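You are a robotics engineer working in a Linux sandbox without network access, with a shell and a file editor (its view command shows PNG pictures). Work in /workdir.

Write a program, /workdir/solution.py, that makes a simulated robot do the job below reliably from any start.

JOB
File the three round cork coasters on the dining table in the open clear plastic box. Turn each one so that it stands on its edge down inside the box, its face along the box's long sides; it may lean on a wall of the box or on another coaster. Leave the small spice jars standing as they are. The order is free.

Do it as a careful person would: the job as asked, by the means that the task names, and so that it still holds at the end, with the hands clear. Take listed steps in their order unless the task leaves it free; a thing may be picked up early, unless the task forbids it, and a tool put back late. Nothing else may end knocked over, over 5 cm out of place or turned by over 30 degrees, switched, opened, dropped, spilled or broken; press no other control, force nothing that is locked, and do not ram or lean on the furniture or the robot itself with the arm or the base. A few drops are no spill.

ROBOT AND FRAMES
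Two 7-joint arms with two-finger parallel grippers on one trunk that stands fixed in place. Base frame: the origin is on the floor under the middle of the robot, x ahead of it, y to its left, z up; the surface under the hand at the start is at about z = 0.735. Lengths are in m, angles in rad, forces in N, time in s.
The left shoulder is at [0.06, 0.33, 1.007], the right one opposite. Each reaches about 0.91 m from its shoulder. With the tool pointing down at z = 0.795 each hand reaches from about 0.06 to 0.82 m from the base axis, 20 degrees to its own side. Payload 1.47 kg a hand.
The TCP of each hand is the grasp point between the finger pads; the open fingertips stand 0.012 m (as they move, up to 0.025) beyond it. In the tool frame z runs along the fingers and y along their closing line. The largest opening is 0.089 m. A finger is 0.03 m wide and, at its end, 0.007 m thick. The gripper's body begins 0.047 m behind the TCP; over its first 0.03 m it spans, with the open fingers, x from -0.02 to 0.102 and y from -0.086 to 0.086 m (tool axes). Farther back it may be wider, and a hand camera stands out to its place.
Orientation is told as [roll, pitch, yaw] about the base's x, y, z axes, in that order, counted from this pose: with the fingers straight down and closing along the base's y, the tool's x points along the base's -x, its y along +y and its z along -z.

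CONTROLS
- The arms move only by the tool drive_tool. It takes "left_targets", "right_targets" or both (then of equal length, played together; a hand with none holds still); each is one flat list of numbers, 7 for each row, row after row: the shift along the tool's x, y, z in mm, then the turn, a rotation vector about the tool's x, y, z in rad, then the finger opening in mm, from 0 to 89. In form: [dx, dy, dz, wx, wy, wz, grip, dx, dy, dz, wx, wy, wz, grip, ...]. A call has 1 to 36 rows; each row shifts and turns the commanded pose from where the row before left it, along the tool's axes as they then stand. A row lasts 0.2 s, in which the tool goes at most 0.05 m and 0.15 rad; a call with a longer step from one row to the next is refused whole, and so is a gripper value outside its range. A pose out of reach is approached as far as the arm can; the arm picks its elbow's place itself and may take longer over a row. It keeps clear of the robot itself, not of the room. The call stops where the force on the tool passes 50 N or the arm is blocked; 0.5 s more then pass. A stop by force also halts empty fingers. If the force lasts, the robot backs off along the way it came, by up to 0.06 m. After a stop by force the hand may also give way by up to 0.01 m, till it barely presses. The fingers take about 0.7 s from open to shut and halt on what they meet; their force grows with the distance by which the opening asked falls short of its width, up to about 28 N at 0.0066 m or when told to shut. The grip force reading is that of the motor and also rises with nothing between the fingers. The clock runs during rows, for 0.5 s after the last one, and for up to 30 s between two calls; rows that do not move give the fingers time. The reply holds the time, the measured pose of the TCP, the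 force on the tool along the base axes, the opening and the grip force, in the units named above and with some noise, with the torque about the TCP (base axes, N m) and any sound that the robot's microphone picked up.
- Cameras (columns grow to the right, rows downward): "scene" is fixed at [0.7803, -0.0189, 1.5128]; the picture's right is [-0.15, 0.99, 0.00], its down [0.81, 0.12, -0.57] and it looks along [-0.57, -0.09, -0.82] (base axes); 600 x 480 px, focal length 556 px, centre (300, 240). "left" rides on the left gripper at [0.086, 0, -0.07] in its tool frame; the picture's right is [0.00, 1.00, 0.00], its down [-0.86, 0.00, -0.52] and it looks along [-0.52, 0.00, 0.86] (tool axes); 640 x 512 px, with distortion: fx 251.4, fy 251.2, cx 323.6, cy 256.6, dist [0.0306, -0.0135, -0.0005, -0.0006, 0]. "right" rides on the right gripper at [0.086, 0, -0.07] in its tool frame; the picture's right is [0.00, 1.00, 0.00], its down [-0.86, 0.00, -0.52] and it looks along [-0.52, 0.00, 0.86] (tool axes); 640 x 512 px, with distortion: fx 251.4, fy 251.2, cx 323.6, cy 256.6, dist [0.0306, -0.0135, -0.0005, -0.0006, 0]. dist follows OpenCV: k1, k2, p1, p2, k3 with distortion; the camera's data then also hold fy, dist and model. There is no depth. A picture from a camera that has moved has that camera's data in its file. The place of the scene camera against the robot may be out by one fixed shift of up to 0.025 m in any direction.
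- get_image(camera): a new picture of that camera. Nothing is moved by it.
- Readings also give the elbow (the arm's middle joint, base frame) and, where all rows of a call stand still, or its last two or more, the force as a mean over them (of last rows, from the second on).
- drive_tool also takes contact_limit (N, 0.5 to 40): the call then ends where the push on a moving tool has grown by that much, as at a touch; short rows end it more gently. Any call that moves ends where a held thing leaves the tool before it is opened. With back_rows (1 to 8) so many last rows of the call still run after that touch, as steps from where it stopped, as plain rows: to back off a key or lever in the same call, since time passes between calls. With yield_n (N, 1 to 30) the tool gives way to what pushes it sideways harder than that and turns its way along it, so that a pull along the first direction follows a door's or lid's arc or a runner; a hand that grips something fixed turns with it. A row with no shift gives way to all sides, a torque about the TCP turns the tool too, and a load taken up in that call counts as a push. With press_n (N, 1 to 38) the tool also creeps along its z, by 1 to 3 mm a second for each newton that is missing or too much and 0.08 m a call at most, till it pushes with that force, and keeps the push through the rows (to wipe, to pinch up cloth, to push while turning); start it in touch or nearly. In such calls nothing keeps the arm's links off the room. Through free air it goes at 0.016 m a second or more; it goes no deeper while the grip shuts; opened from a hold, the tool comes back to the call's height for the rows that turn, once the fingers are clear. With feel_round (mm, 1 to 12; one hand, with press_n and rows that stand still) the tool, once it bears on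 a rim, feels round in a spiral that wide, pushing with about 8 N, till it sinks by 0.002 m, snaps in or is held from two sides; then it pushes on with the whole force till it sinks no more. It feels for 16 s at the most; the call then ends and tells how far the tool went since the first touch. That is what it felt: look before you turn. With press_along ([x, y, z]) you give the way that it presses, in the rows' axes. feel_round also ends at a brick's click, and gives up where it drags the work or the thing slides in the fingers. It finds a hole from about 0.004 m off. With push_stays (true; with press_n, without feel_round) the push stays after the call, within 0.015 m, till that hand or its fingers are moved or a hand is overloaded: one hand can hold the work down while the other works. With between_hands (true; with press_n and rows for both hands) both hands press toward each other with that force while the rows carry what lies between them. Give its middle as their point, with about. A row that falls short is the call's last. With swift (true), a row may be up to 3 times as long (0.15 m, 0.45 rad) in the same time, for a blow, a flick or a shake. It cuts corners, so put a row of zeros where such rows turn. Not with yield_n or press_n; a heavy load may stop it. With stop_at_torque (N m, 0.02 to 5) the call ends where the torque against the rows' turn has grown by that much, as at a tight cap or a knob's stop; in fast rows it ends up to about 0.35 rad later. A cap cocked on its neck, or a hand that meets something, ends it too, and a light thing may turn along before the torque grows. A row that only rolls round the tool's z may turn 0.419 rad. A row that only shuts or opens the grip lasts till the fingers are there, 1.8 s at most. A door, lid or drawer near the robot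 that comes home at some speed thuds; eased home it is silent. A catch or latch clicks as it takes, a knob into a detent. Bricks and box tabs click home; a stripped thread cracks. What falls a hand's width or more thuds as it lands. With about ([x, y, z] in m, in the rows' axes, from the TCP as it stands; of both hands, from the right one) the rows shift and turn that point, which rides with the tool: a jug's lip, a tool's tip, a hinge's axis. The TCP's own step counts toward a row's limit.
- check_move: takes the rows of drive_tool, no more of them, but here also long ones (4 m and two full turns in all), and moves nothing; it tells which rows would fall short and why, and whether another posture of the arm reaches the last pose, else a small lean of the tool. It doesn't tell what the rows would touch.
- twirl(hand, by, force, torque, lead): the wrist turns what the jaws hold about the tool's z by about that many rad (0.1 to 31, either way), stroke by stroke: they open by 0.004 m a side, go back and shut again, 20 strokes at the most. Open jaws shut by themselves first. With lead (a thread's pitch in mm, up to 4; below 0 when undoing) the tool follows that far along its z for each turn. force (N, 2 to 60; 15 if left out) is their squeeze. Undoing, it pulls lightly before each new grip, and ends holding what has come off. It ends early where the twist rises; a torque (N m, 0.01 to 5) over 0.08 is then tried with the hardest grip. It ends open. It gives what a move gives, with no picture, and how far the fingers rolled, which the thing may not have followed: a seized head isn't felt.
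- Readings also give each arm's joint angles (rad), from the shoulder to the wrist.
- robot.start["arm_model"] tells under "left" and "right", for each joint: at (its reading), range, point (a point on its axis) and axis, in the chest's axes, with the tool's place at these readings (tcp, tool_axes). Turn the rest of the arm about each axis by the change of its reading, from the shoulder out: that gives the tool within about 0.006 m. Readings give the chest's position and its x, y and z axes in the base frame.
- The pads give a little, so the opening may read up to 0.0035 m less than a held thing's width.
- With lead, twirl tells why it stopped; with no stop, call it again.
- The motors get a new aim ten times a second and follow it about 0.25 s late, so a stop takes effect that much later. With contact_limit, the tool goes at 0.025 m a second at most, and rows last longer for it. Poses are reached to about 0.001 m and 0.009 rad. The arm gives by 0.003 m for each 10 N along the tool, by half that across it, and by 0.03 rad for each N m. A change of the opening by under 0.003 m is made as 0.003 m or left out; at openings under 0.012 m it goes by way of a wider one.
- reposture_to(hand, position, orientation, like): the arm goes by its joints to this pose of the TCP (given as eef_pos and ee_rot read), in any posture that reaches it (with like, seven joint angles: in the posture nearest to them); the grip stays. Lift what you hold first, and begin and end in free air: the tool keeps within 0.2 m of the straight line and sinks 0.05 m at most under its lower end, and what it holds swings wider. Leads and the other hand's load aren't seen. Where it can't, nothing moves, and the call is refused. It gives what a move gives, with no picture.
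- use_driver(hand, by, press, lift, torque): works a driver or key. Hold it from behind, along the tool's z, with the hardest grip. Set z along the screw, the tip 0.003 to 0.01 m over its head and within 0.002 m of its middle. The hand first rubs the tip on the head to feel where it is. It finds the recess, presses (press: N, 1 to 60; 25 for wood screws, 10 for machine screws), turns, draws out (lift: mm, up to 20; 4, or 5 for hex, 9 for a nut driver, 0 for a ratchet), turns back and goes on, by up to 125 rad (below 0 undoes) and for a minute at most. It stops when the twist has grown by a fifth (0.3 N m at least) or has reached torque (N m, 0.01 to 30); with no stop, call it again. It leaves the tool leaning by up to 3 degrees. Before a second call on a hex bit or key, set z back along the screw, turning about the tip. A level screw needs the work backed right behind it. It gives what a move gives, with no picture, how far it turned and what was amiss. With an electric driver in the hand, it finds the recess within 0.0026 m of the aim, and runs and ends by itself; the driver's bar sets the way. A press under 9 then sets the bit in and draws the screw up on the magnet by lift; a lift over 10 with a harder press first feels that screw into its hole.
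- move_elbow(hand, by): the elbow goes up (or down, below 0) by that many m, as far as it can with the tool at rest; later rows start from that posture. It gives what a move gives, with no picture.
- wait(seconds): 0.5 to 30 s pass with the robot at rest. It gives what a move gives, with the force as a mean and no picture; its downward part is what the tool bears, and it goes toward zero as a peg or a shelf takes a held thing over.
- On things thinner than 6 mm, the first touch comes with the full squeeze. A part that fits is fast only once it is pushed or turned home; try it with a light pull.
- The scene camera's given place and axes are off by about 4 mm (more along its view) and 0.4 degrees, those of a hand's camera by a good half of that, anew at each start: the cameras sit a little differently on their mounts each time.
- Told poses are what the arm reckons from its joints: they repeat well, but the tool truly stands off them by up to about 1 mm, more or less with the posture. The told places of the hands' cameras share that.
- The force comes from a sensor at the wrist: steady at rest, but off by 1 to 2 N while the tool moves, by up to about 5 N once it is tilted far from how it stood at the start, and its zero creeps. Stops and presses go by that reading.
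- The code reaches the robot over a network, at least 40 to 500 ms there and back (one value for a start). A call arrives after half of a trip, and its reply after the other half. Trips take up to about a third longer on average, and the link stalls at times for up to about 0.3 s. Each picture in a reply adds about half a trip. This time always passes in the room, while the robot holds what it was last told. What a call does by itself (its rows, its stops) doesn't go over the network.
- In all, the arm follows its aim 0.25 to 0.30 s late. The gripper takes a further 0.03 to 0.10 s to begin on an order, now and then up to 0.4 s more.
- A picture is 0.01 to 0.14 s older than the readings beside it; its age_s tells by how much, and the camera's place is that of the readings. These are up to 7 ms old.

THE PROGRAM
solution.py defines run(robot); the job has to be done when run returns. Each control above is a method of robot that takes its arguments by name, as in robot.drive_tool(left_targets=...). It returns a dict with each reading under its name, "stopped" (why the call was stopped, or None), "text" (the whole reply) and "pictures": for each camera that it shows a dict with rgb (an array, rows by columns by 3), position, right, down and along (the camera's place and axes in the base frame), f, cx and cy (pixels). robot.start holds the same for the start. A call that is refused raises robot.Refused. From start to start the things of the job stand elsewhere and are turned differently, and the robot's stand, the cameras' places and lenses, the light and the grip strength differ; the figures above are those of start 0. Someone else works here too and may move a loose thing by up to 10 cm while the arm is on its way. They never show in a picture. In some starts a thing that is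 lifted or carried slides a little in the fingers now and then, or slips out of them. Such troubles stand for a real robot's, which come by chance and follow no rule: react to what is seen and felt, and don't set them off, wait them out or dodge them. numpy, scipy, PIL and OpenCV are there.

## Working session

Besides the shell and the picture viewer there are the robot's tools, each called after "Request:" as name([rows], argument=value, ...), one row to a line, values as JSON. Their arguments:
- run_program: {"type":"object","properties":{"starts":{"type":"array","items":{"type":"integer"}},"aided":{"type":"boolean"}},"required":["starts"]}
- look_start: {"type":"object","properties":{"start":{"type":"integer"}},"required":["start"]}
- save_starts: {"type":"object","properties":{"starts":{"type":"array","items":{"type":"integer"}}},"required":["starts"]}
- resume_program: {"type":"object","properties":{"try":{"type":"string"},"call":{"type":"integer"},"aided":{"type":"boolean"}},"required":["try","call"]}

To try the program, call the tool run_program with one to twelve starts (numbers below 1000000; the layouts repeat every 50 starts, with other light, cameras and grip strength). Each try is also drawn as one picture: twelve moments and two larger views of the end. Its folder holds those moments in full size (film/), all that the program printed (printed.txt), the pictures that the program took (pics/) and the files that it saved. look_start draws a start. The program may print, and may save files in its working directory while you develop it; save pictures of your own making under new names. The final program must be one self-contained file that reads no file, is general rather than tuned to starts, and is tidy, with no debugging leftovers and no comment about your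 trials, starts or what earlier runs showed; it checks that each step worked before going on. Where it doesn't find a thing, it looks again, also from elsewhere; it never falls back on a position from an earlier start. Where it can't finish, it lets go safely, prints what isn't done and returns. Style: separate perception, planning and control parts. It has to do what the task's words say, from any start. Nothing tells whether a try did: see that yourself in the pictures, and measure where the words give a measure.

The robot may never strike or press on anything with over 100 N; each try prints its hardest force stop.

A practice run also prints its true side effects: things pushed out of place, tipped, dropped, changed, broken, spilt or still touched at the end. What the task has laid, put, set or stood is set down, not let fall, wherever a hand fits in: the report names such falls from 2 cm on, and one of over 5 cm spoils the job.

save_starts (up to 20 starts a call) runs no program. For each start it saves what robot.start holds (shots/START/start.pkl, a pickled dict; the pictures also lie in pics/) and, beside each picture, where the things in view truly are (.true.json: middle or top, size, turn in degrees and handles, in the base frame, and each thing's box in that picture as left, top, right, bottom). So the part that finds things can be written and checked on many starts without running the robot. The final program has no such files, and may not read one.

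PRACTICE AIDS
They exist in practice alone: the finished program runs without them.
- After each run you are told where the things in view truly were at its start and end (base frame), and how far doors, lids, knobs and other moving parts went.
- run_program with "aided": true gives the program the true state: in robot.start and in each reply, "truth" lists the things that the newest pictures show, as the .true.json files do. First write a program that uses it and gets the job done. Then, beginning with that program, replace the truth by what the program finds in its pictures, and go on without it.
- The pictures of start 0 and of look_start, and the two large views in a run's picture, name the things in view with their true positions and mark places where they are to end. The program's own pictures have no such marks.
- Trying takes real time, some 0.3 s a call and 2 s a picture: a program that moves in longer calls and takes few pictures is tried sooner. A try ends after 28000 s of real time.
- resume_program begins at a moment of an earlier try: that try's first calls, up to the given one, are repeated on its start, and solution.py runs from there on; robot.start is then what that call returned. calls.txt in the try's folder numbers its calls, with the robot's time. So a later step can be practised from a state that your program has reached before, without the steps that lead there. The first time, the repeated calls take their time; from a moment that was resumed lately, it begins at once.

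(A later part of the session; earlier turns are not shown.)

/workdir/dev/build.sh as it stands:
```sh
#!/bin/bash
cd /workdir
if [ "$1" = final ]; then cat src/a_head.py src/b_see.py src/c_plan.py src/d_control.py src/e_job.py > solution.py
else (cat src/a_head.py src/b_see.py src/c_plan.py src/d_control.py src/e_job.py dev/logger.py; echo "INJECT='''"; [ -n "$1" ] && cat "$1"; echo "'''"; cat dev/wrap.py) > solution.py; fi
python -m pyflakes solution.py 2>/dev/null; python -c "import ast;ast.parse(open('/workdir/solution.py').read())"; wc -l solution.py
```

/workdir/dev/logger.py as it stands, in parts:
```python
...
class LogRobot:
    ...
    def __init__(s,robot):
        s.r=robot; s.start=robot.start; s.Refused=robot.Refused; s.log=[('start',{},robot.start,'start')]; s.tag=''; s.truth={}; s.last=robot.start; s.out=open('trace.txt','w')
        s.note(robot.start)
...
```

Request:
run_program(starts=[136,137,138,139,101,103,106,107,109,113,115,117])

```text
start 136: the program crashed; ended at 18 s after 6 calls; force stops 0; side effects: none; picture: runs/030_start136/film.png
truly, at the start (base frame, m): cork coaster middle [0.37, 0.05, 0.834], turned 90.0 degrees; food box top [0.51, -0.006, 0.739], turned 124.0 degrees; cork coaster middle [0.45, 0.23, 0.834], turned 90.0 degrees; cork coaster middle [0.45, -0.15, 0.834], turned 90.0 degrees; spice jar middle [0.45, -0.15, 0.781], turned 90.0 degrees; food box middle [0.51, -0.006, 0.765], turned 124.0 degrees; spice jar middle [0.45, 0.23, 0.781], turned 90.0 degrees; spice jar middle [0.37, 0.05, 0.781], turned 90.0 degrees; autumn mug middle [0.588, -0.439, 0.788], turned -130.0 degrees; round trivet middle [0.772, -0.089, 0.739], turned 90.0 degrees
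truly, at the end (base frame, m): cork coaster middle [0.37, 0.05, 0.834], turned 90.0 degrees; food box top [0.51, -0.006, 0.739], turned 124.0 degrees; cork coaster middle [0.45, 0.23, 0.834], turned 90.0 degrees; cork coaster middle [0.45, -0.15, 0.834], turned 90.0 degrees; lid middle [0.45, 0.23, 0.823], turned 90.0 degrees; autumn mug middle [0.588, -0.439, 0.788], turned -130.0 degrees; spice jar middle [0.45, 0.23, 0.781], turned 90.0 degrees; plastic tub middle [0.445, -0.66, 0.805], turned 90.0 degrees; spice jar middle [0.45, -0.15, 0.781], turned 90.0 degrees; oilcloth clip middle [0.232, -0.53, 0.723], turned 90.0 degrees; steel roasting pan middle [0.71, -0.675, 0.937], turned 130.0 degrees; copper roasting pan middle [0.71, -0.675, 0.859], turned 130.0 degrees
Traceback (most recent call last):
  File "solution.py", line 1362, in run
    job.run(); r.wait(seconds=15); r.get_image(camera='scene')
    ~~~~~~~^^
  File "solution.py", line 997, in run
    self.survey()
    ~~~~~~~~~~~^^
  File "solution.py", line 1347, in g
    out=f(*a,**k); after(*a); return out
                   ~~~~~^^^^
  File "solution.py", line 1354, in <lambda>
    hook('survey',lambda: r.say('# survey',boxerr(),[d.centre.round(3).tolist() for d in job.lying+job.fallen]))
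                                           ~~~~~~^^
  File "solution.py", line 1350, in boxerr
    b=true('food box')
  File "solution.py", line 1343, in true
    def true(name): return [t for t in getattr(r,'true',[]) if t['name']==name and 'centre' in t]
                                       ~~~~~~~^^^^^^^^^^^^^
TypeError: 'function' object is not iterable

start 137: the program crashed; ended at 16 s after 6 calls; force stops 0; side effects: none; picture: runs/030_start137/film.png
truly, at the start (base frame, m): cork coaster middle [0.37, -0.05, 0.834], turned 90.0 degrees; food box top [0.616, 0.13, 0.739], turned 144.0 degrees; cork coaster middle [0.45, 0.13, 0.834], turned 90.0 degrees; cork coaster middle [0.45, -0.25, 0.834], turned 90.0 degrees; spice jar middle [0.45, -0.25, 0.781], turned 90.0 degrees; spice jar middle [0.37, -0.05, 0.781], turned 90.0 degrees; spice jar middle [0.45, 0.13, 0.781], turned 90.0 degrees; food box middle [0.616, 0.13, 0.765], turned 144.0 degrees; round trivet middle [0.772, -0.189, 0.739], turned 90.0 degrees
truly, at the end (base frame, m): cork coaster middle [0.37, -0.05, 0.834], turned 90.0 degrees; food box top [0.616, 0.13, 0.739], turned 144.0 degrees; cork coaster middle [0.45, 0.13, 0.834], turned 90.0 degrees; cork coaster middle [0.45, -0.25, 0.834], turned 90.0 degrees; spice jar middle [0.45, -0.25, 0.781], turned 90.0 degrees; autumn mug middle [0.588, -0.539, 0.788], turned -130.0 degrees; spice jar middle [0.45, 0.13, 0.781], turned 90.0 degrees; plastic tub middle [0.445, -0.76, 0.805], turned 90.0 degrees; oilcloth clip middle [0.232, -0.63, 0.723], turned 90.0 degrees
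Traceback (most recent call last):
  File "solution.py", line 1362, in run
    job.run(); r.wait(seconds=15); r.get_image(camera='scene')
    ~~~~~~~^^
  File "solution.py", line 997, in run
    self.survey()
    ~~~~~~~~~~~^^
  File "solution.py", line 1347, in g
    out=f(*a,**k); after(*a); return out
                   ~~~~~^^^^
  File "solution.py", line 1354, in <lambda>
    hook('survey',lambda: r.say('# survey',boxerr(),[d.centre.round(3).tolist() for d in job.lying+job.fallen]))
                                           ~~~~~~^^
  File "solution.py", line 1350, in boxerr
    b=true('food box')
  File "solution.py", line 1343, in true
    def true(name): return [t for t in getattr(r,'true',[]) if t['name']==name and 'centre' in t]
                                       ~~~~~~~^^^^^^^^^^^^^
TypeError: 'function' object is not iterable

start 138: the program crashed; ended at 16 s after 6 calls; force stops 0; side effects: none; picture: runs/030_start138/film.png
truly, at the start (base frame, m): cork coaster middle [0.37, 0.0, 0.834], turned 90.0 degrees; food box top [0.583, 0.089, 0.739], turned -56.0 degrees; cork coaster middle [0.45, 0.18, 0.834], turned 90.0 degrees; cork coaster middle [0.45, -0.2, 0.834], turned 90.0 degrees; spice jar middle [0.45, -0.2, 0.781], turned 90.0 degrees; spice jar middle [0.37, 0.0, 0.781], turned 90.0 degrees; spice jar middle [0.45, 0.18, 0.781], turned 90.0 degrees; food box middle [0.583, 0.089, 0.765], turned -56.0 degrees; round trivet middle [0.772, -0.139, 0.739], turned 90.0 degrees; autumn mug middle [0.588, -0.489, 0.788], turned -130.0 degrees
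truly, at the end (base frame, m): cork coaster middle [0.37, 0.0, 0.834], turned 90.0 degrees; food box top [0.583, 0.089, 0.739], turned -56.0 degrees; cork coaster middle [0.45, 0.18, 0.834], turned 90.0 degrees; cork coaster middle [0.45, -0.2, 0.834], turned 90.0 degrees; autumn mug middle [0.588, -0.489, 0.788], turned -130.0 degrees; spice jar middle [0.45, -0.2, 0.781], turned 90.0 degrees; spice jar middle [0.45, 0.18, 0.781], turned 90.0 degrees; plastic tub middle [0.445, -0.71, 0.805], turned 90.0 degrees; oilcloth clip middle [0.232, -0.58, 0.723], turned 90.0 degrees
Traceback (most recent call last):
  File "solution.py", line 1362, in run
    job.run(); r.wait(seconds=15); r.get_image(camera='scene')
    ~~~~~~~^^
  File "solution.py", line 997, in run
    self.survey()
    ~~~~~~~~~~~^^
  File "solution.py", line 1347, in g
    out=f(*a,**k); after(*a); return out
                   ~~~~~^^^^
  File "solution.py", line 1354, in <lambda>
    hook('survey',lambda: r.say('# survey',boxerr(),[d.centre.round(3).tolist() for d in job.lying+job.fallen]))
                                           ~~~~~~^^
  File "solution.py", line 1350, in boxerr
    b=true('food box')
  File "solution.py", line 1343, in true
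    def true(name): return [t for t in getattr(r,'true',[]) if t['name']==name and 'centre' in t]
                                       ~~~~~~~^^^^^^^^^^^^^
TypeError: 'function' object is not iterable

start 139: the program crashed; ended at 17 s after 6 calls; force stops 0; side effects: none; picture: runs/030_start139/film.png
truly, at the start (base frame, m): cork coaster middle [0.37, 0.0, 0.834], turned 90.0 degrees; food box top [0.614, 0.128, 0.739], turned -156.0 degrees; cork coaster middle [0.45, 0.18, 0.834], turned 90.0 degrees; cork coaster middle [0.45, -0.2, 0.834], turned 90.0 degrees; spice jar middle [0.45, -0.2, 0.781], turned 90.0 degrees; spice jar middle [0.45, 0.18, 0.781], turned 90.0 degrees; spice jar middle [0.37, 0.0, 0.781], turned 90.0 degrees; food box middle [0.614, 0.128, 0.765], turned -156.0 degrees; round trivet middle [0.772, -0.139, 0.739], turned 90.0 degrees; autumn mug middle [0.588, -0.489, 0.788], turned -130.0 degrees
truly, at the end (base frame, m): cork coaster middle [0.37, 0.0, 0.834], turned 90.0 degrees; food box top [0.614, 0.128, 0.739], turned -156.0 degrees; cork coaster middle [0.45, 0.18, 0.834], turned 90.0 degrees; cork coaster middle [0.45, -0.2, 0.834], turned 90.0 degrees; autumn mug middle [0.588, -0.489, 0.788], turned -130.0 degrees; lid middle [0.45, 0.18, 0.823], turned 90.0 degrees; spice jar middle [0.45, -0.2, 0.781], turned 90.0 degrees; spice jar middle [0.45, 0.18, 0.781], turned 90.0 degrees; plastic tub middle [0.445, -0.71, 0.805], turned 90.0 degrees; oilcloth clip middle [0.232, -0.58, 0.723], turned 90.0 degrees
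Traceback (most recent call last):
  File "solution.py", line 1362, in run
    job.run(); r.wait(seconds=15); r.get_image(camera='scene')
    ~~~~~~~^^
  File "solution.py", line 997, in run
    self.survey()
    ~~~~~~~~~~~^^
  File "solution.py", line 1347, in g
    out=f(*a,**k); after(*a); return out
                   ~~~~~^^^^
  File "solution.py", line 1354, in <lambda>
    hook('survey',lambda: r.say('# survey',boxerr(),[d.centre.round(3).tolist() for d in job.lying+job.fallen]))
                                           ~~~~~~^^
  File "solution.py", line 1350, in boxerr
    b=true('food box')
  File "solution.py", line 1343, in true
    def true(name): return [t for t in getattr(r,'true',[]) if t['name']==name and 'centre' in t]
                                       ~~~~~~~^^^^^^^^^^^^^
TypeError: 'function' object is not iterable

start 101: the program crashed; ended at 18 s after 6 calls; force stops 0; side effects: none; picture: runs/030_start101/film.png
truly, at the start (base frame, m): cork coaster middle [0.37, 0.0, 0.834], turned 90.0 degrees; food box top [0.68, 0.119, 0.739], turned 164.0 degrees; cork coaster middle [0.45, 0.18, 0.834], turned 90.0 degrees; cork coaster middle [0.45, -0.2, 0.834], turned 90.0 degrees; spice jar middle [0.45, -0.2, 0.781], turned 90.0 degrees; spice jar middle [0.45, 0.18, 0.781], turned 90.0 degrees; autumn mug middle [0.588, -0.489, 0.788], turned -130.0 degrees; spice jar middle [0.37, 0.0, 0.781], turned 90.0 degrees; round trivet middle [0.772, -0.139, 0.739], turned 90.0 degrees; food box middle [0.68, 0.119, 0.765], turned 164.0 degrees; paper towel stand middle [0.848, -0.415, 0.887], turned 130.0 degrees
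truly, at the end (base frame, m): cork coaster middle [0.37, 0.0, 0.834], turned 90.0 degrees; food box top [0.68, 0.119, 0.739], turned 164.0 degrees; cork coaster middle [0.45, 0.18, 0.834], turned 90.0 degrees; cork coaster middle [0.45, -0.2, 0.834], turned 90.0 degrees; lid middle [0.45, 0.18, 0.823], turned 90.0 degrees; autumn mug middle [0.588, -0.489, 0.788], turned -130.0 degrees; spice jar middle [0.45, -0.2, 0.781], turned 90.0 degrees; spice jar middle [0.45, 0.18, 0.781], turned 90.0 degrees; plastic tub middle [0.445, -0.71, 0.805], turned 90.0 degrees; oilcloth clip middle [0.232, -0.58, 0.723], turned 90.0 degrees
Traceback (most recent call last):
  File "solution.py", line 1362, in run
    job.run(); r.wait(seconds=15); r.get_image(camera='scene')
    ~~~~~~~^^
  File "solution.py", line 997, in run
    self.survey()
    ~~~~~~~~~~~^^
  File "solution.py", line 1347, in g
    out=f(*a,**k); after(*a); return out
                   ~~~~~^^^^
  File "solution.py", line 1354, in <lambda>
    hook('survey',lambda: r.say('# survey',boxerr(),[d.centre.round(3).tolist() for d in job.lying+job.fallen]))
                                           ~~~~~~^^
  File "solution.py", line 1350, in boxerr
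    b=true('food box')
  File "solution.py", line 1343, in true
    def true(name): return [t for t in getattr(r,'true',[]) if t['name']==name and 'centre' in t]
                                       ~~~~~~~^^^^^^^^^^^^^
TypeError: 'function' object is not iterable

start 103: the program crashed; ended at 14 s after 6 calls; force stops 0; side effects: none; picture: runs/030_start103/film.png
truly, at the start (base frame, m): cork coaster middle [0.37, 0.05, 0.834], turned 90.0 degrees; food box top [0.553, 0.208, 0.739], turned -90.0 degrees; cork coaster middle [0.45, 0.23, 0.834], turned 90.0 degrees; cork coaster middle [0.45, -0.15, 0.834], turned 90.0 degrees; spice jar middle [0.45, -0.15, 0.781], turned 90.0 degrees; spice jar middle [0.37, 0.05, 0.781], turned 90.0 degrees; lid middle [0.45, 0.23, 0.823], turned 90.0 degrees; spice jar middle [0.45, 0.23, 0.781], turned 90.0 degrees
truly, at the end (base frame, m): cork coaster middle [0.37, 0.05, 0.834], turned 90.0 degrees; food box top [0.553, 0.208, 0.739], turned -90.0 degrees; cork coaster middle [0.45, 0.23, 0.834], turned 90.0 degrees; cork coaster middle [0.45, -0.15, 0.834], turned 90.0 degrees; lid middle [0.45, 0.23, 0.823], turned 90.0 degrees; autumn mug middle [0.588, -0.439, 0.788], turned -130.0 degrees; spice jar middle [0.45, 0.23, 0.781], turned 90.0 degrees; plastic tub middle [0.445, -0.66, 0.805], turned 90.0 degrees; food box middle [0.553, 0.208, 0.765], turned -90.0 degrees; spice jar middle [0.45, -0.15, 0.781], turned 90.0 degrees; oilcloth clip middle [0.232, -0.53, 0.723], turned 90.0 degrees; steel roasting pan middle [0.71, -0.675, 0.937], turned 130.0 degrees; copper roasting pan middle [0.71, -0.675, 0.859], turned 130.0 degrees
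Traceback (most recent call last):
  File "solution.py", line 1362, in run
    job.run(); r.wait(seconds=15); r.get_image(camera='scene')
    ~~~~~~~^^
  File "solution.py", line 997, in run
    self.survey()
    ~~~~~~~~~~~^^
  File "solution.py", line 1347, in g
    out=f(*a,**k); after(*a); return out
                   ~~~~~^^^^
  File "solution.py", line 1354, in <lambda>
    hook('survey',lambda: r.say('# survey',boxerr(),[d.centre.round(3).tolist() for d in job.lying+job.fallen]))
                                           ~~~~~~^^
  File "solution.py", line 1350, in boxerr
    b=true('food box')
  File "solution.py", line 1343, in true
    def true(name): return [t for t in getattr(r,'true',[]) if t['name']==name and 'centre' in t]
                                       ~~~~~~~^^^^^^^^^^^^^
TypeError: 'function' object is not iterable

start 106: the program crashed; ended at 18 s after 6 calls; force stops 0; side effects: none; picture: runs/030_start106/film.png
truly, at the start (base frame, m): cork coaster middle [0.42, -0.05, 0.834], turned 90.0 degrees; food box top [0.712, 0.024, 0.739], turned 70.0 degrees; cork coaster middle [0.5, 0.13, 0.834], turned 90.0 degrees; cork coaster middle [0.5, -0.25, 0.834], turned 90.0 degrees; spice jar middle [0.5, -0.25, 0.781], turned 90.0 degrees; spice jar middle [0.5, 0.13, 0.781], turned 90.0 degrees; spice jar middle [0.42, -0.05, 0.781], turned 90.0 degrees; round trivet middle [0.822, -0.189, 0.739], turned 90.0 degrees; autumn mug middle [0.638, -0.539, 0.788], turned -130.0 degrees; food box middle [0.712, 0.024, 0.765], turned 70.0 degrees; paper towel stand middle [0.898, -0.465, 0.887], turned 130.0 degrees
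truly, at the end (base frame, m): cork coaster middle [0.42, -0.05, 0.834], turned 90.0 degrees; food box top [0.712, 0.024, 0.739], turned 70.0 degrees; cork coaster middle [0.5, 0.13, 0.834], turned 90.0 degrees; cork coaster middle [0.5, -0.25, 0.834], turned 90.0 degrees; spice jar middle [0.5, -0.25, 0.781], turned 90.0 degrees; autumn mug middle [0.638, -0.539, 0.788], turned -130.0 degrees; spice jar middle [0.5, 0.13, 0.781], turned 90.0 degrees; oilcloth clip middle [0.282, -0.63, 0.723], turned 90.0 degrees; plastic tub middle [0.495, -0.76, 0.805], turned 90.0 degrees
Traceback (most recent call last):
  File "solution.py", line 1362, in run
    job.run(); r.wait(seconds=15); r.get_image(camera='scene')
    ~~~~~~~^^
  File "solution.py", line 997, in run
    self.survey()
    ~~~~~~~~~~~^^
  File "solution.py", line 1347, in g
    out=f(*a,**k); after(*a); return out
                   ~~~~~^^^^
  File "solution.py", line 1354, in <lambda>
    hook('survey',lambda: r.say('# survey',boxerr(),[d.centre.round(3).tolist() for d in job.lying+job.fallen]))
                                           ~~~~~~^^
  File "solution.py", line 1350, in boxerr
    b=true('food box')
  File "solution.py", line 1343, in true
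    def true(name): return [t for t in getattr(r,'true',[]) if t['name']==name and 'centre' in t]
                                       ~~~~~~~^^^^^^^^^^^^^
TypeError: 'function' object is not iterable

start 107: the program crashed; ended at 18 s after 6 calls; force stops 0; side effects: none; picture: runs/030_start107/film.png
truly, at the start (base frame, m): cork coaster middle [0.37, -0.05, 0.834], turned 90.0 degrees; food box top [0.554, -0.268, 0.739], turned 94.0 degrees; cork coaster middle [0.45, 0.13, 0.834], turned 90.0 degrees; cork coaster middle [0.45, -0.25, 0.834], turned 90.0 degrees; spice jar middle [0.45, 0.13, 0.781], turned 90.0 degrees; spice jar middle [0.45, -0.25, 0.781], turned 90.0 degrees; spice jar middle [0.37, -0.05, 0.781], turned 90.0 degrees; food box middle [0.554, -0.268, 0.765], turned 94.0 degrees; autumn mug middle [0.588, -0.539, 0.788], turned -130.0 degrees; plastic box lid middle [0.625, -0.675, 0.988], turned 130.0 degrees; round trivet middle [0.772, -0.189, 0.739], turned 90.0 degrees; plastic tub middle [0.445, -0.76, 0.805], turned 90.0 degrees; oilcloth clip middle [0.232, -0.63, 0.723], turned 90.0 degrees; paper towel stand middle [0.848, -0.465, 0.887], turned 130.0 degrees
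truly, at the end (base frame, m): cork coaster middle [0.37, -0.05, 0.834], turned 90.0 degrees; food box top [0.554, -0.268, 0.739], turned 94.0 degrees; cork coaster middle [0.45, 0.13, 0.834], turned 90.0 degrees; cork coaster middle [0.45, -0.25, 0.834], turned 90.0 degrees; spice jar middle [0.45, -0.25, 0.781], turned 90.0 degrees; plastic box lid middle [0.625, -0.675, 0.988], turned 130.0 degrees; autumn mug middle [0.588, -0.539, 0.788], turned -130.0 degrees; food box middle [0.554, -0.268, 0.765], turned 94.0 degrees; spice jar middle [0.45, 0.13, 0.781], turned 90.0 degrees; plastic tub middle [0.445, -0.76, 0.805], turned 90.0 degrees; oilcloth clip middle [0.232, -0.63, 0.723], turned 90.0 degrees
Traceback (most recent call last):
  File "solution.py", line 1362, in run
    job.run(); r.wait(seconds=15); r.get_image(camera='scene')
    ~~~~~~~^^
  File "solution.py", line 997, in run
    self.survey()
    ~~~~~~~~~~~^^
  File "solution.py", line 1347, in g
    out=f(*a,**k); after(*a); return out
                   ~~~~~^^^^
  File "solution.py", line 1354, in <lambda>
    hook('survey',lambda: r.say('# survey',boxerr(),[d.centre.round(3).tolist() for d in job.lying+job.fallen]))
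                                           ~~~~~~^^
  File "solution.py", line 1350, in boxerr
    b=true('food box')
  File "solution.py", line 1343, in true
    def true(name): return [t for t in getattr(r,'true',[]) if t['name']==name and 'centre' in t]
                                       ~~~~~~~^^^^^^^^^^^^^
TypeError: 'function' object is not iterable

start 109: the program crashed; ended at 17 s after 6 calls; force stops 0; side effects: none; picture: runs/030_start109/film.png
truly, at the start (base frame, m): cork coaster middle [0.37, 0.0, 0.834], turned 90.0 degrees; food box top [0.662, 0.178, 0.739], turned 69.0 degrees; cork coaster middle [0.45, 0.18, 0.834], turned 90.0 degrees; cork coaster middle [0.45, -0.2, 0.834], turned 90.0 degrees; spice jar middle [0.45, 0.18, 0.781], turned 90.0 degrees; spice jar middle [0.45, -0.2, 0.781], turned 90.0 degrees; spice jar middle [0.37, 0.0, 0.781], turned 90.0 degrees; food box middle [0.662, 0.178, 0.765], turned 69.0 degrees; round trivet middle [0.772, -0.139, 0.739], turned 90.0 degrees
truly, at the end (base frame, m): cork coaster middle [0.37, 0.0, 0.834], turned 90.0 degrees; food box top [0.662, 0.178, 0.739], turned 69.0 degrees; cork coaster middle [0.45, 0.18, 0.834], turned 90.0 degrees; cork coaster middle [0.45, -0.2, 0.834], turned 90.0 degrees; autumn mug middle [0.588, -0.489, 0.788], turned -130.0 degrees; spice jar middle [0.45, -0.2, 0.781], turned 90.0 degrees; spice jar middle [0.45, 0.18, 0.781], turned 90.0 degrees; plastic tub middle [0.445, -0.71, 0.805], turned 90.0 degrees; oilcloth clip middle [0.232, -0.58, 0.723], turned 90.0 degrees
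Traceback (most recent call last):
  File "solution.py", line 1362, in run
    job.run(); r.wait(seconds=15); r.get_image(camera='scene')
    ~~~~~~~^^
  File "solution.py", line 997, in run
    self.survey()
    ~~~~~~~~~~~^^
  File "solution.py", line 1347, in g
    out=f(*a,**k); after(*a); return out
                   ~~~~~^^^^
  File "solution.py", line 1354, in <lambda>
    hook('survey',lambda: r.say('# survey',boxerr(),[d.centre.round(3).tolist() for d in job.lying+job.fallen]))
                                           ~~~~~~^^
  File "solution.py", line 1350, in boxerr
    b=true('food box')
  File "solution.py", line 1343, in true
    def true(name): return [t for t in getattr(r,'true',[]) if t['name']==name and 'centre' in t]
                                       ~~~~~~~^^^^^^^^^^^^^
TypeError: 'function' object is not iterable

start 113: the program crashed; ended at 17 s after 6 calls; force stops 0; side effects: none; picture: runs/030_start113/film.png
truly, at the start (base frame, m): cork coaster middle [0.42, 0.0, 0.834], turned 90.0 degrees; food box top [0.724, 0.16, 0.739], turned 71.0 degrees; cork coaster middle [0.5, 0.18, 0.834], turned 90.0 degrees; cork coaster middle [0.5, -0.2, 0.834], turned 90.0 degrees; spice jar middle [0.5, -0.2, 0.781], turned 90.0 degrees; spice jar middle [0.42, 0.0, 0.781], turned 90.0 degrees; spice jar middle [0.5, 0.18, 0.781], turned 90.0 degrees; food box middle [0.724, 0.16, 0.765], turned 71.0 degrees
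truly, at the end (base frame, m): cork coaster middle [0.42, 0.0, 0.834], turned 90.0 degrees; food box top [0.724, 0.16, 0.739], turned 71.0 degrees; cork coaster middle [0.5, 0.18, 0.834], turned 90.0 degrees; cork coaster middle [0.5, -0.2, 0.834], turned 90.0 degrees; autumn mug middle [0.638, -0.489, 0.788], turned -130.0 degrees; spice jar middle [0.5, -0.2, 0.781], turned 90.0 degrees; spice jar middle [0.5, 0.18, 0.781], turned 90.0 degrees; oilcloth clip middle [0.282, -0.58, 0.723], turned 90.0 degrees; plastic tub middle [0.495, -0.71, 0.805], turned 90.0 degrees
Traceback (most recent call last):
  File "solution.py", line 1362, in run
    job.run(); r.wait(seconds=15); r.get_image(camera='scene')
    ~~~~~~~^^
  File "solution.py", line 997, in run
    self.survey()
    ~~~~~~~~~~~^^
  File "solution.py", line 1347, in g
    out=f(*a,**k); after(*a); return out
                   ~~~~~^^^^
  File "solution.py", line 1354, in <lambda>
    hook('survey',lambda: r.say('# survey',boxerr(),[d.centre.round(3).tolist() for d in job.lying+job.fallen]))
                                           ~~~~~~^^
  File "solution.py", line 1350, in boxerr
    b=true('food box')
  File "solution.py", line 1343, in true
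    def true(name): return [t for t in getattr(r,'true',[]) if t['name']==name and 'centre' in t]
                                       ~~~~~~~^^^^^^^^^^^^^
TypeError: 'function' object is not iterable

start 115: the program crashed; ended at 17 s after 6 calls; force stops 0; side effects: none; picture: runs/030_start115/film.png
truly, at the start (base frame, m): cork coaster middle [0.42, 0.0, 0.834], turned 90.0 degrees; food box top [0.769, 0.091, 0.739], turned -172.0 degrees; cork coaster middle [0.5, 0.18, 0.834], turned 90.0 degrees; cork coaster middle [0.5, -0.2, 0.834], turned 90.0 degrees; spice jar middle [0.5, 0.18, 0.781], turned 90.0 degrees; spice jar middle [0.5, -0.2, 0.781], turned 90.0 degrees; spice jar middle [0.42, 0.0, 0.781], turned 90.0 degrees; food box middle [0.769, 0.091, 0.765], turned -172.0 degrees; autumn mug middle [0.638, -0.489, 0.788], turned -130.0 degrees
truly, at the end (base frame, m): cork coaster middle [0.42, 0.0, 0.834], turned 90.0 degrees; food box top [0.769, 0.091, 0.739], turned -172.0 degrees; cork coaster middle [0.5, 0.18, 0.834], turned 90.0 degrees; cork coaster middle [0.5, -0.2, 0.834], turned 90.0 degrees; autumn mug middle [0.638, -0.489, 0.788], turned -130.0 degrees; spice jar middle [0.5, -0.2, 0.781], turned 90.0 degrees; spice jar middle [0.5, 0.18, 0.781], turned 90.0 degrees; oilcloth clip middle [0.282, -0.58, 0.723], turned 90.0 degrees; plastic tub middle [0.495, -0.71, 0.805], turned 90.0 degrees
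Traceback (most recent call last):
  File "solution.py", line 1362, in run
    job.run(); r.wait(seconds=15); r.get_image(camera='scene')
    ~~~~~~~^^
  File "solution.py", line 997, in run
    self.survey()
    ~~~~~~~~~~~^^
  File "solution.py", line 1347, in g
    out=f(*a,**k); after(*a); return out
                   ~~~~~^^^^
  File "solution.py", line 1354, in <lambda>
    hook('survey',lambda: r.say('# survey',boxerr(),[d.centre.round(3).tolist() for d in job.lying+job.fallen]))
                                           ~~~~~~^^
  File "solution.py", line 1350, in boxerr
    b=true('food box')
  File "solution.py", line 1343, in true
    def true(name): return [t for t in getattr(r,'true',[]) if t['name']==name and 'centre' in t]
                                       ~~~~~~~^^^^^^^^^^^^^
TypeError: 'function' object is not iterable

start 117: the program crashed; ended at 17 s after 6 calls; force stops 0; side effects: none; picture: runs/030_start117/film.png
truly, at the start (base frame, m): cork coaster middle [0.37, 0.0, 0.834], turned 90.0 degrees; food box top [0.507, -0.014, 0.739], turned 8.0 degrees; cork coaster middle [0.45, 0.18, 0.834], turned 90.0 degrees; cork coaster middle [0.45, -0.2, 0.834], turned 90.0 degrees; spice jar middle [0.45, -0.2, 0.781], turned 90.0 degrees; spice jar middle [0.45, 0.18, 0.781], turned 90.0 degrees; spice jar middle [0.37, 0.0, 0.781], turned 90.0 degrees; autumn mug middle [0.588, -0.489, 0.788], turned -130.0 degrees; food box middle [0.507, -0.014, 0.765], turned 8.0 degrees; round trivet middle [0.772, -0.139, 0.739], turned 90.0 degrees
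truly, at the end (base frame, m): cork coaster middle [0.37, 0.0, 0.834], turned 90.0 degrees; food box top [0.507, -0.014, 0.739], turned 8.0 degrees; cork coaster middle [0.45, 0.18, 0.834], turned 90.0 degrees; cork coaster middle [0.45, -0.2, 0.834], turned 90.0 degrees; autumn mug middle [0.588, -0.489, 0.788], turned -130.0 degrees; spice jar middle [0.45, -0.2, 0.781], turned 90.0 degrees; spice jar middle [0.45, 0.18, 0.781], turned 90.0 degrees; plastic tub middle [0.445, -0.71, 0.805], turned 90.0 degrees; oilcloth clip middle [0.232, -0.58, 0.723], turned 90.0 degrees
Traceback (most recent call last):
  File "solution.py", line 1362, in run
    job.run(); r.wait(seconds=15); r.get_image(camera='scene')
    ~~~~~~~^^
  File "solution.py", line 997, in run
    self.survey()
    ~~~~~~~~~~~^^
  File "solution.py", line 1347, in g
    out=f(*a,**k); after(*a); return out
                   ~~~~~^^^^
  File "solution.py", line 1354, in <lambda>
    hook('survey',lambda: r.say('# survey',boxerr(),[d.centre.round(3).tolist() for d in job.lying+job.fallen]))
                                           ~~~~~~^^
  File "solution.py", line 1350, in boxerr
    b=true('food box')
  File "solution.py", line 1343, in true
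    def true(name): return [t for t in getattr(r,'true',[]) if t['name']==name and 'centre' in t]
                                       ~~~~~~~^^^^^^^^^^^^^
TypeError: 'function' object is not iterable
```

```bash
cd /workdir && sed -i "s/s.truth={};/s.truth={}; s.true=[];/" dev/logger.py && dev/build.sh
```

```text
1364 solution.py
```

Request:
run_program(starts=[186])

```text
start 186: the program ran to its end; ended at 182 s after 68 calls; force stops 0; side effects: none; picture: runs/031_start186/film.png
truly, at the start (base frame, m): cork coaster middle [0.37, 0.05, 0.834], turned 90.0 degrees; food box top [0.51, -0.006, 0.739], turned 124.0 degrees; cork coaster middle [0.45, 0.23, 0.834], turned 90.0 degrees; cork coaster middle [0.45, -0.15, 0.834], turned 90.0 degrees; spice jar middle [0.45, -0.15, 0.781], turned 90.0 degrees; spice jar middle [0.45, 0.23, 0.781], turned 90.0 degrees; food box middle [0.51, -0.006, 0.765], turned 124.0 degrees; spice jar middle [0.37, 0.05, 0.781], turned 90.0 degrees; autumn mug middle [0.588, -0.439, 0.788], turned -130.0 degrees; round trivet middle [0.772, -0.089, 0.739], turned 90.0 degrees
truly, at the end (base frame, m): cork coaster middle [0.495, -0.034, 0.786], turned 57.0 degrees; food box top [0.509, -0.005, 0.739], turned 125.0 degrees; cork coaster middle [0.542, 0.006, 0.785], turned -42.0 degrees; cork coaster middle [0.477, -0.019, 0.785], turned -18.0 degrees; lid middle [0.45, 0.23, 0.823], turned 90.0 degrees; autumn mug middle [0.588, -0.439, 0.788], turned -130.0 degrees; spice jar middle [0.45, 0.23, 0.781], turned 90.0 degrees; plastic tub middle [0.445, -0.66, 0.805], turned 90.0 degrees; lid middle [0.45, -0.15, 0.823], turned 90.0 degrees; spice jar middle [0.45, -0.15, 0.781],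 turned 90.0 degrees; oilcloth clip middle [0.232, -0.53, 0.723], turned 90.0 degrees; steel roasting pan middle [0.71, -0.675, 0.937], turned 130.0 degrees; lid middle [0.37, 0.05, 0.823], turned 90.0 degrees; copper roasting pan middle [0.71, -0.675, 0.859], turned 130.0 degrees
All coasters stand in the box.
l:l7 r:l7 r:l5 seen [7, 7, 6] t 181.3
```

Request:
run_program(starts=[187,188,189,151,153,156,157,159,163,165,167])

```text
start 187: the program ran to its end; ended at 173 s after 69 calls; force stops 0; side effects: none; picture: runs/032_start187/film.png
truly, at the start (base frame, m): cork coaster middle [0.37, -0.05, 0.834], turned 90.0 degrees; food box top [0.616, 0.13, 0.739], turned 144.0 degrees; cork coaster middle [0.45, 0.13, 0.834], turned 90.0 degrees; cork coaster middle [0.45, -0.25, 0.834], turned 90.0 degrees; spice jar middle [0.45, 0.13, 0.781], turned 90.0 degrees; spice jar middle [0.45, -0.25, 0.781], turned 90.0 degrees; spice jar middle [0.37, -0.05, 0.781], turned 90.0 degrees; food box middle [0.616, 0.13, 0.765], turned 144.0 degrees
truly, at the end (base frame, m): cork coaster middle [0.615, 0.163, 0.786], turned 85.0 degrees; food box top [0.614, 0.131, 0.739], turned 144.0 degrees; cork coaster middle [0.641, 0.153, 0.785], turned 4.0 degrees; cork coaster middle [0.586, 0.11, 0.786], turned -14.0 degrees; lid middle [0.45, -0.25, 0.823], turned 90.0 degrees; spice jar middle [0.45, -0.25, 0.781], turned 90.0 degrees; plastic box lid middle [0.625, -0.675, 0.988], turned 130.0 degrees; autumn mug middle [0.588, -0.539, 0.788], turned -130.0 degrees; lid middle [0.45, 0.13, 0.823], turned 90.0 degrees; spice jar middle [0.45, 0.13, 0.781], turned 90.0 degrees; plastic tub middle [0.445, -0.76, 0.805], turned 90.0 degrees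; oilcloth clip middle [0.232, -0.63, 0.723], turned 90.0 degrees; lid middle [0.37, -0.05, 0.823], turned 90.0 degrees
All coasters stand in the box.
r:l7 l:l7 l:l5 seen [6, 7, 6] t 172.8

start 188: the program ran to its end; ended at 195 s after 70 calls; force stops 0; side effects: none; picture: runs/032_start188/film.png
truly, at the start (base frame, m): cork coaster middle [0.37, 0.0, 0.834], turned 90.0 degrees; food box top [0.583, 0.089, 0.739], turned -56.0 degrees; cork coaster middle [0.45, 0.18, 0.834], turned 90.0 degrees; cork coaster middle [0.45, -0.2, 0.834], turned 90.0 degrees; spice jar middle [0.45, -0.2, 0.781], turned 90.0 degrees; spice jar middle [0.45, 0.18, 0.781], turned 90.0 degrees; spice jar middle [0.37, 0.0, 0.781], turned 90.0 degrees; food box middle [0.583, 0.089, 0.765], turned -56.0 degrees; round trivet middle [0.772, -0.139, 0.739], turned 90.0 degrees; autumn mug middle [0.588, -0.489, 0.788], turned -130.0 degrees
truly, at the end (base frame, m): cork coaster middle [0.617, 0.097, 0.785], turned -96.0 degrees; food box top [0.583, 0.09, 0.739], turned -56.0 degrees; cork coaster middle [0.595, 0.118, 0.786], turned 117.0 degrees; cork coaster middle [0.552, 0.076, 0.785], turned -14.0 degrees; lid middle [0.45, -0.2, 0.823], turned 90.0 degrees; autumn mug middle [0.588, -0.489, 0.788], turned -130.0 degrees; lid middle [0.45, 0.18, 0.823], turned 90.0 degrees; spice jar middle [0.45, -0.2, 0.781], turned 90.0 degrees; spice jar middle [0.45, 0.18, 0.781], turned 90.0 degrees
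All coasters stand in the box.
r:l7 r:l-7 l:l5 seen [6, 7, 8] t 194.0

start 189: the program ran to its end; ended at 175 s after 71 calls; force stops 0; side effects: none; picture: runs/032_start189/film.png
truly, at the start (base frame, m): cork coaster middle [0.37, 0.0, 0.834], turned 90.0 degrees; food box top [0.614, 0.128, 0.739], turned -156.0 degrees; cork coaster middle [0.45, 0.18, 0.834], turned 90.0 degrees; cork coaster middle [0.45, -0.2, 0.834], turned 90.0 degrees; spice jar middle [0.45, -0.2, 0.781], turned 90.0 degrees; spice jar middle [0.45, 0.18, 0.781], turned 90.0 degrees; food box middle [0.614, 0.128, 0.765], turned -156.0 degrees; spice jar middle [0.37, 0.0, 0.781], turned 90.0 degrees; round trivet middle [0.772, -0.139, 0.739], turned 90.0 degrees; autumn mug middle [0.588, -0.489, 0.788], turned -130.0 degrees
truly, at the end (base frame, m): cork coaster middle [0.611, 0.166, 0.786], turned 13.0 degrees; food box top [0.616, 0.131, 0.739], turned -156.0 degrees; cork coaster middle [0.589, 0.148, 0.785], turned -162.0 degrees; cork coaster middle [0.621, 0.097, 0.786], turned 37.0 degrees; lid middle [0.45, -0.2, 0.823], turned 90.0 degrees; lid middle [0.45, 0.18, 0.823], turned 90.0 degrees; autumn mug middle [0.588, -0.489, 0.788], turned -130.0 degrees; spice jar middle [0.45, -0.2, 0.781], turned 90.0 degrees; spice jar middle [0.45, 0.18, 0.781], turned 90.0 degrees; plastic tub middle [0.445, -0.71, 0.805], turned 90.0 degrees; oilcloth clip middle [0.232, -0.58, 0.723], turned 90.0 degrees
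All coasters stand in the box.
r:l7 r:l7 l:l5 seen [6, 7, 9] t 174.5

start 151: the program ran to its end; ended at 185 s after 72 calls; force stops 0; side effects: none; picture: runs/032_start151/film.png
truly, at the start (base frame, m): cork coaster middle [0.37, 0.0, 0.834], turned 90.0 degrees; food box top [0.68, 0.119, 0.739], turned 164.0 degrees; cork coaster middle [0.45, 0.18, 0.834], turned 90.0 degrees; cork coaster middle [0.45, -0.2, 0.834], turned 90.0 degrees; spice jar middle [0.45, 0.18, 0.781], turned 90.0 degrees; food box middle [0.68, 0.119, 0.765], turned 164.0 degrees; spice jar middle [0.37, 0.0, 0.781], turned 90.0 degrees; spice jar middle [0.45, -0.2, 0.781], turned 90.0 degrees
truly, at the end (base frame, m): cork coaster middle [0.697, 0.15, 0.785], turned -26.0 degrees; food box top [0.681, 0.119, 0.739], turned 164.0 degrees; cork coaster middle [0.673, 0.15, 0.786], turned 158.0 degrees; cork coaster middle [0.662, 0.09, 0.786], turned -5.0 degrees; lid middle [0.45, -0.2, 0.823], turned 90.0 degrees; lid middle [0.45, 0.18, 0.823], turned 90.0 degrees; autumn mug middle [0.588, -0.489, 0.788], turned -130.0 degrees; spice jar middle [0.45, -0.2, 0.781], turned 90.0 degrees; spice jar middle [0.45, 0.18, 0.781], turned 90.0 degrees
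All coasters stand in the box.
r:l7 r:l-14 l:l5 seen [5, 5, 8] t 184.2

start 153: the program ran to its end; ended at 165 s after 68 calls; force stops 0; side effects: none; picture: runs/032_start153/film.png
truly, at the start (base frame, m): cork coaster middle [0.37, 0.05, 0.834], turned 90.0 degrees; food box top [0.553, 0.208, 0.739], turned -90.0 degrees; cork coaster middle [0.45, 0.23, 0.834], turned 90.0 degrees; cork coaster middle [0.45, -0.15, 0.834], turned 90.0 degrees; spice jar middle [0.45, -0.15, 0.781], turned 90.0 degrees; spice jar middle [0.37, 0.05, 0.781], turned 90.0 degrees; spice jar middle [0.45, 0.23, 0.781], turned 90.0 degrees; food box middle [0.553, 0.208, 0.765], turned -90.0 degrees; round trivet middle [0.772, -0.089, 0.739], turned 90.0 degrees; autumn mug middle [0.588, -0.439, 0.788], turned -130.0 degrees
truly, at the end (base frame, m): cork coaster middle [0.526, 0.193, 0.786], turned 6.0 degrees; food box top [0.552, 0.209, 0.739], turned -90.0 degrees; cork coaster middle [0.519, 0.22, 0.786], turned -102.0 degrees; cork coaster middle [0.586, 0.201, 0.786], turned -166.0 degrees; lid middle [0.45, 0.23, 0.823], turned 90.0 degrees; autumn mug middle [0.588, -0.439, 0.788], turned -130.0 degrees; spice jar middle [0.45, 0.23, 0.781], turned 90.0 degrees; lid middle [0.45, -0.15, 0.823], turned 90.0 degrees; food box middle [0.552, 0.209, 0.765], turned -90.0 degrees; spice jar middle [0.45, -0.15, 0.781], turned 90.0 degrees; lid middle [0.37, 0.05, 0.823], turned 90.0 degrees; copper roasting pan middle [0.71, -0.675, 0.859], turned 130.0 degrees
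All coasters stand in the box.
r:l7 l:l7 r:l5 seen [7, 6, 7] t 164.9

start 156: the program ran to its end; ended at 170 s after 69 calls; force stops 0; side effects: none; picture: runs/032_start156/film.png
truly, at the start (base frame, m): cork coaster middle [0.42, -0.05, 0.834], turned 90.0 degrees; food box top [0.712, 0.024, 0.739], turned 70.0 degrees; cork coaster middle [0.5, 0.13, 0.834], turned 90.0 degrees; cork coaster middle [0.5, -0.25, 0.834], turned 90.0 degrees; spice jar middle [0.5, 0.13, 0.781], turned 90.0 degrees; spice jar middle [0.5, -0.25, 0.781], turned 90.0 degrees; spice jar middle [0.42, -0.05, 0.781], turned 90.0 degrees; food box middle [0.712, 0.024, 0.765], turned 70.0 degrees
truly, at the end (base frame, m): cork coaster middle [0.685, 0.049, 0.785], turned -64.0 degrees; food box top [0.712, 0.026, 0.739], turned 70.0 degrees; cork coaster middle [0.682, 0.017, 0.785], turned -123.0 degrees; cork coaster middle [0.741, 0.009, 0.785], turned -125.0 degrees; lid middle [0.5, -0.25, 0.823], turned 90.0 degrees; spice jar middle [0.5, -0.25, 0.781], turned 90.0 degrees; autumn mug middle [0.638, -0.539, 0.788], turned -130.0 degrees; lid middle [0.5, 0.13, 0.823], turned 90.0 degrees; spice jar middle [0.5, 0.13, 0.781], turned 90.0 degrees; oilcloth clip middle [0.282, -0.63, 0.723], turned 90.0 degrees; lid middle [0.42, -0.05, 0.823], turned 90.0 degrees; plastic tub middle [0.495, -0.76, 0.805], turned 90.0 degrees
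All coasters stand in the box.
r:l0 r:l7 l:l5 seen [7, 8, 8] t 169.3

start 157: the program ran to its end; ended at 164 s after 69 calls; force stops 0; side effects: none; picture: runs/032_start157/film.png
truly, at the start (base frame, m): cork coaster middle [0.37, -0.05, 0.834], turned 90.0 degrees; food box top [0.554, -0.268, 0.739], turned 94.0 degrees; cork coaster middle [0.45, 0.13, 0.834], turned 90.0 degrees; cork coaster middle [0.45, -0.25, 0.834], turned 90.0 degrees; spice jar middle [0.45, -0.25, 0.781], turned 90.0 degrees; spice jar middle [0.45, 0.13, 0.781], turned 90.0 degrees; spice jar middle [0.37, -0.05, 0.781], turned 90.0 degrees; food box middle [0.554, -0.268, 0.765], turned 94.0 degrees; autumn mug middle [0.588, -0.539, 0.788], turned -130.0 degrees; plastic box lid middle [0.625, -0.675, 0.988], turned 130.0 degrees
truly, at the end (base frame, m): cork coaster middle [0.528, -0.289, 0.786], turned 41.0 degrees; food box top [0.553, -0.268, 0.739], turned 94.0 degrees; cork coaster middle [0.587, -0.274, 0.785], turned 50.0 degrees; cork coaster middle [0.519, -0.261, 0.786], turned -65.0 degrees; lid middle [0.45, -0.25, 0.823], turned 90.0 degrees; spice jar middle [0.45, -0.25, 0.781], turned 90.0 degrees; plastic box lid middle [0.625, -0.675, 0.988], turned 130.0 degrees; autumn mug middle [0.588, -0.539, 0.788], turned -130.0 degrees; food box middle [0.553, -0.268, 0.765], turned 94.0 degrees; lid middle [0.45, 0.13, 0.823], turned 90.0 degrees; spice jar middle [0.45, 0.13, 0.781], turned 90.0 degrees; plastic tub middle [0.445, -0.76, 0.805], turned 90.0 degrees; oilcloth clip middle [0.232, -0.63, 0.723], turned 90.0 degrees; lid middle [0.37, -0.05, 0.823], turned 90.0 degrees
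All coasters stand in the box.
l:l-7 r:l7 r:l5 seen [6, 8, 8] t 164.0

start 159: the program ran to its end; ended at 176 s after 69 calls; force stops 0; side effects: none; picture: runs/032_start159/film.png
truly, at the start (base frame, m): cork coaster middle [0.37, 0.0, 0.834], turned 90.0 degrees; food box top [0.662, 0.178, 0.739], turned 69.0 degrees; cork coaster middle [0.45, 0.18, 0.834], turned 90.0 degrees; cork coaster middle [0.45, -0.2, 0.834], turned 90.0 degrees; spice jar middle [0.45, -0.2, 0.781], turned 90.0 degrees; spice jar middle [0.45, 0.18, 0.781], turned 90.0 degrees; round trivet middle [0.772, -0.139, 0.739], turned 90.0 degrees; autumn mug middle [0.588, -0.489, 0.788], turned -130.0 degrees; spice jar middle [0.37, 0.0, 0.781], turned 90.0 degrees; paper towel stand middle [0.848, -0.415, 0.887], turned 130.0 degrees; food box middle [0.662, 0.178, 0.765], turned 69.0 degrees
truly, at the end (base frame, m): cork coaster middle [0.631, 0.169, 0.785], turned 35.0 degrees; food box top [0.662, 0.179, 0.739], turned 69.0 degrees; cork coaster middle [0.688, 0.156, 0.785], turned -101.0 degrees; cork coaster middle [0.634, 0.2, 0.786], turned -30.0 degrees; lid middle [0.45, -0.2, 0.823], turned 90.0 degrees; lid middle [0.45, 0.18, 0.823], turned 90.0 degrees; autumn mug middle [0.588, -0.489, 0.788], turned -130.0 degrees; spice jar middle [0.45, -0.2, 0.781], turned 90.0 degrees; spice jar middle [0.45, 0.18, 0.781], turned 90.0 degrees; plastic tub middle [0.445, -0.71, 0.805], turned 90.0 degrees; oilcloth clip middle [0.232, -0.58, 0.723], turned 90.0 degrees
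All coasters stand in the box.
r:l7 l:l0 r:l5 seen [6, 5, 8] t 175.1

start 163: the program ran to its end; ended at 174 s after 69 calls; force stops 0; side effects: none; picture: runs/032_start163/film.png
truly, at the start (base frame, m): cork coaster middle [0.42, 0.0, 0.834], turned 90.0 degrees; food box top [0.724, 0.16, 0.739], turned 71.0 degrees; cork coaster middle [0.5, 0.18, 0.834], turned 90.0 degrees; cork coaster middle [0.5, -0.2, 0.834], turned 90.0 degrees; spice jar middle [0.5, -0.2, 0.781], turned 90.0 degrees; spice jar middle [0.5, 0.18, 0.781], turned 90.0 degrees; round trivet middle [0.822, -0.139, 0.739], turned 90.0 degrees; spice jar middle [0.42, 0.0, 0.781], turned 90.0 degrees; autumn mug middle [0.638, -0.489, 0.788], turned -130.0 degrees; food box middle [0.724, 0.16, 0.765], turned 71.0 degrees; paper towel stand middle [0.898, -0.415, 0.887], turned 130.0 degrees; plastic box lid middle [0.675, -0.625, 0.988], turned 130.0 degrees
truly, at the end (base frame, m): cork coaster middle [0.694, 0.181, 0.786], turned -135.0 degrees; food box top [0.723, 0.161, 0.739], turned 71.0 degrees; cork coaster middle [0.753, 0.143, 0.785], turned -96.0 degrees; cork coaster middle [0.694, 0.15, 0.786], turned -87.0 degrees; lid middle [0.5, -0.2, 0.823], turned 90.0 degrees; plastic box lid middle [0.675, -0.625, 0.988], turned 130.0 degrees; lid middle [0.5, 0.18, 0.823], turned 90.0 degrees; autumn mug middle [0.638, -0.489, 0.788], turned -130.0 degrees; spice jar middle [0.5, -0.2, 0.781], turned 90.0 degrees; spice jar middle [0.5, 0.18, 0.781], turned 90.0 degrees; oilcloth clip middle [0.282, -0.58, 0.723], turned 90.0 degrees; plastic tub middle [0.495, -0.71, 0.805], turned 90.0 degrees
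All coasters stand in the box.
l:l-7 l:l7 r:l5 seen [4, 8, 6] t 173.3

start 165: the program ran to its end; ended at 187 s after 71 calls; force stops 0; side effects: none; picture: runs/032_start165/film.png
truly, at the start (base frame, m): cork coaster middle [0.42, 0.0, 0.834], turned 90.0 degrees; food box top [0.769, 0.091, 0.739], turned -172.0 degrees; cork coaster middle [0.5, 0.18, 0.834], turned 90.0 degrees; cork coaster middle [0.5, -0.2, 0.834], turned 90.0 degrees; spice jar middle [0.5, 0.18, 0.781], turned 90.0 degrees; spice jar middle [0.5, -0.2, 0.781], turned 90.0 degrees; spice jar middle [0.42, 0.0, 0.781], turned 90.0 degrees
truly, at the end (base frame, m): cork coaster middle [0.774, 0.127, 0.786], turned 178.0 degrees; food box top [0.771, 0.093, 0.739], turned -171.0 degrees; cork coaster middle [0.749, 0.116, 0.786], turned -178.0 degrees; cork coaster middle [0.767, 0.058, 0.786], turned 16.0 degrees; lid middle [0.5, -0.2, 0.823], turned 90.0 degrees; plastic box lid middle [0.675, -0.625, 0.988], turned 130.0 degrees; lid middle [0.5, 0.18, 0.823], turned 90.0 degrees; autumn mug middle [0.638, -0.489, 0.788], turned -130.0 degrees; spice jar middle [0.5, -0.2, 0.781], turned 90.0 degrees; spice jar middle [0.5, 0.18, 0.781], turned 90.0 degrees
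All coasters stand in the box.
l:l7 r:l7 l:l6 seen [6, 8, 8] t 185.9

start 167: the program ran to its end; ended at 170 s after 71 calls; force stops 0; side effects: none; picture: runs/032_start167/film.png
truly, at the start (base frame, m): cork coaster middle [0.37, 0.0, 0.834], turned 90.0 degrees; food box top [0.507, -0.014, 0.739], turned 8.0 degrees; cork coaster middle [0.45, 0.18, 0.834], turned 90.0 degrees; cork coaster middle [0.45, -0.2, 0.834], turned 90.0 degrees; spice jar middle [0.45, 0.18, 0.781], turned 90.0 degrees; spice jar middle [0.45, -0.2, 0.781], turned 90.0 degrees; spice jar middle [0.37, 0.0, 0.781], turned 90.0 degrees; food box middle [0.507, -0.014, 0.765], turned 8.0 degrees
truly, at the end (base frame, m): cork coaster middle [0.531, -0.038, 0.785], turned 149.0 degrees; food box top [0.509, -0.015, 0.739], turned 8.0 degrees; cork coaster middle [0.512, 0.02, 0.785], turned 173.0 degrees; cork coaster middle [0.504, -0.05, 0.785], turned 21.0 degrees; lid middle [0.45, -0.2, 0.823], turned 90.0 degrees; lid middle [0.45, 0.18, 0.823], turned 90.0 degrees; autumn mug middle [0.588, -0.489, 0.788], turned -130.0 degrees; spice jar middle [0.45, -0.2, 0.781], turned 90.0 degrees; spice jar middle [0.45, 0.18, 0.781], turned 90.0 degrees; plastic tub middle [0.445, -0.71, 0.805], turned 90.0 degrees; oilcloth clip middle [0.232, -0.58, 0.723], turned 90.0 degrees
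All coasters stand in the box.
r:l7 l:l7 r:l5 seen [6, 7, 7] t 169.6
```

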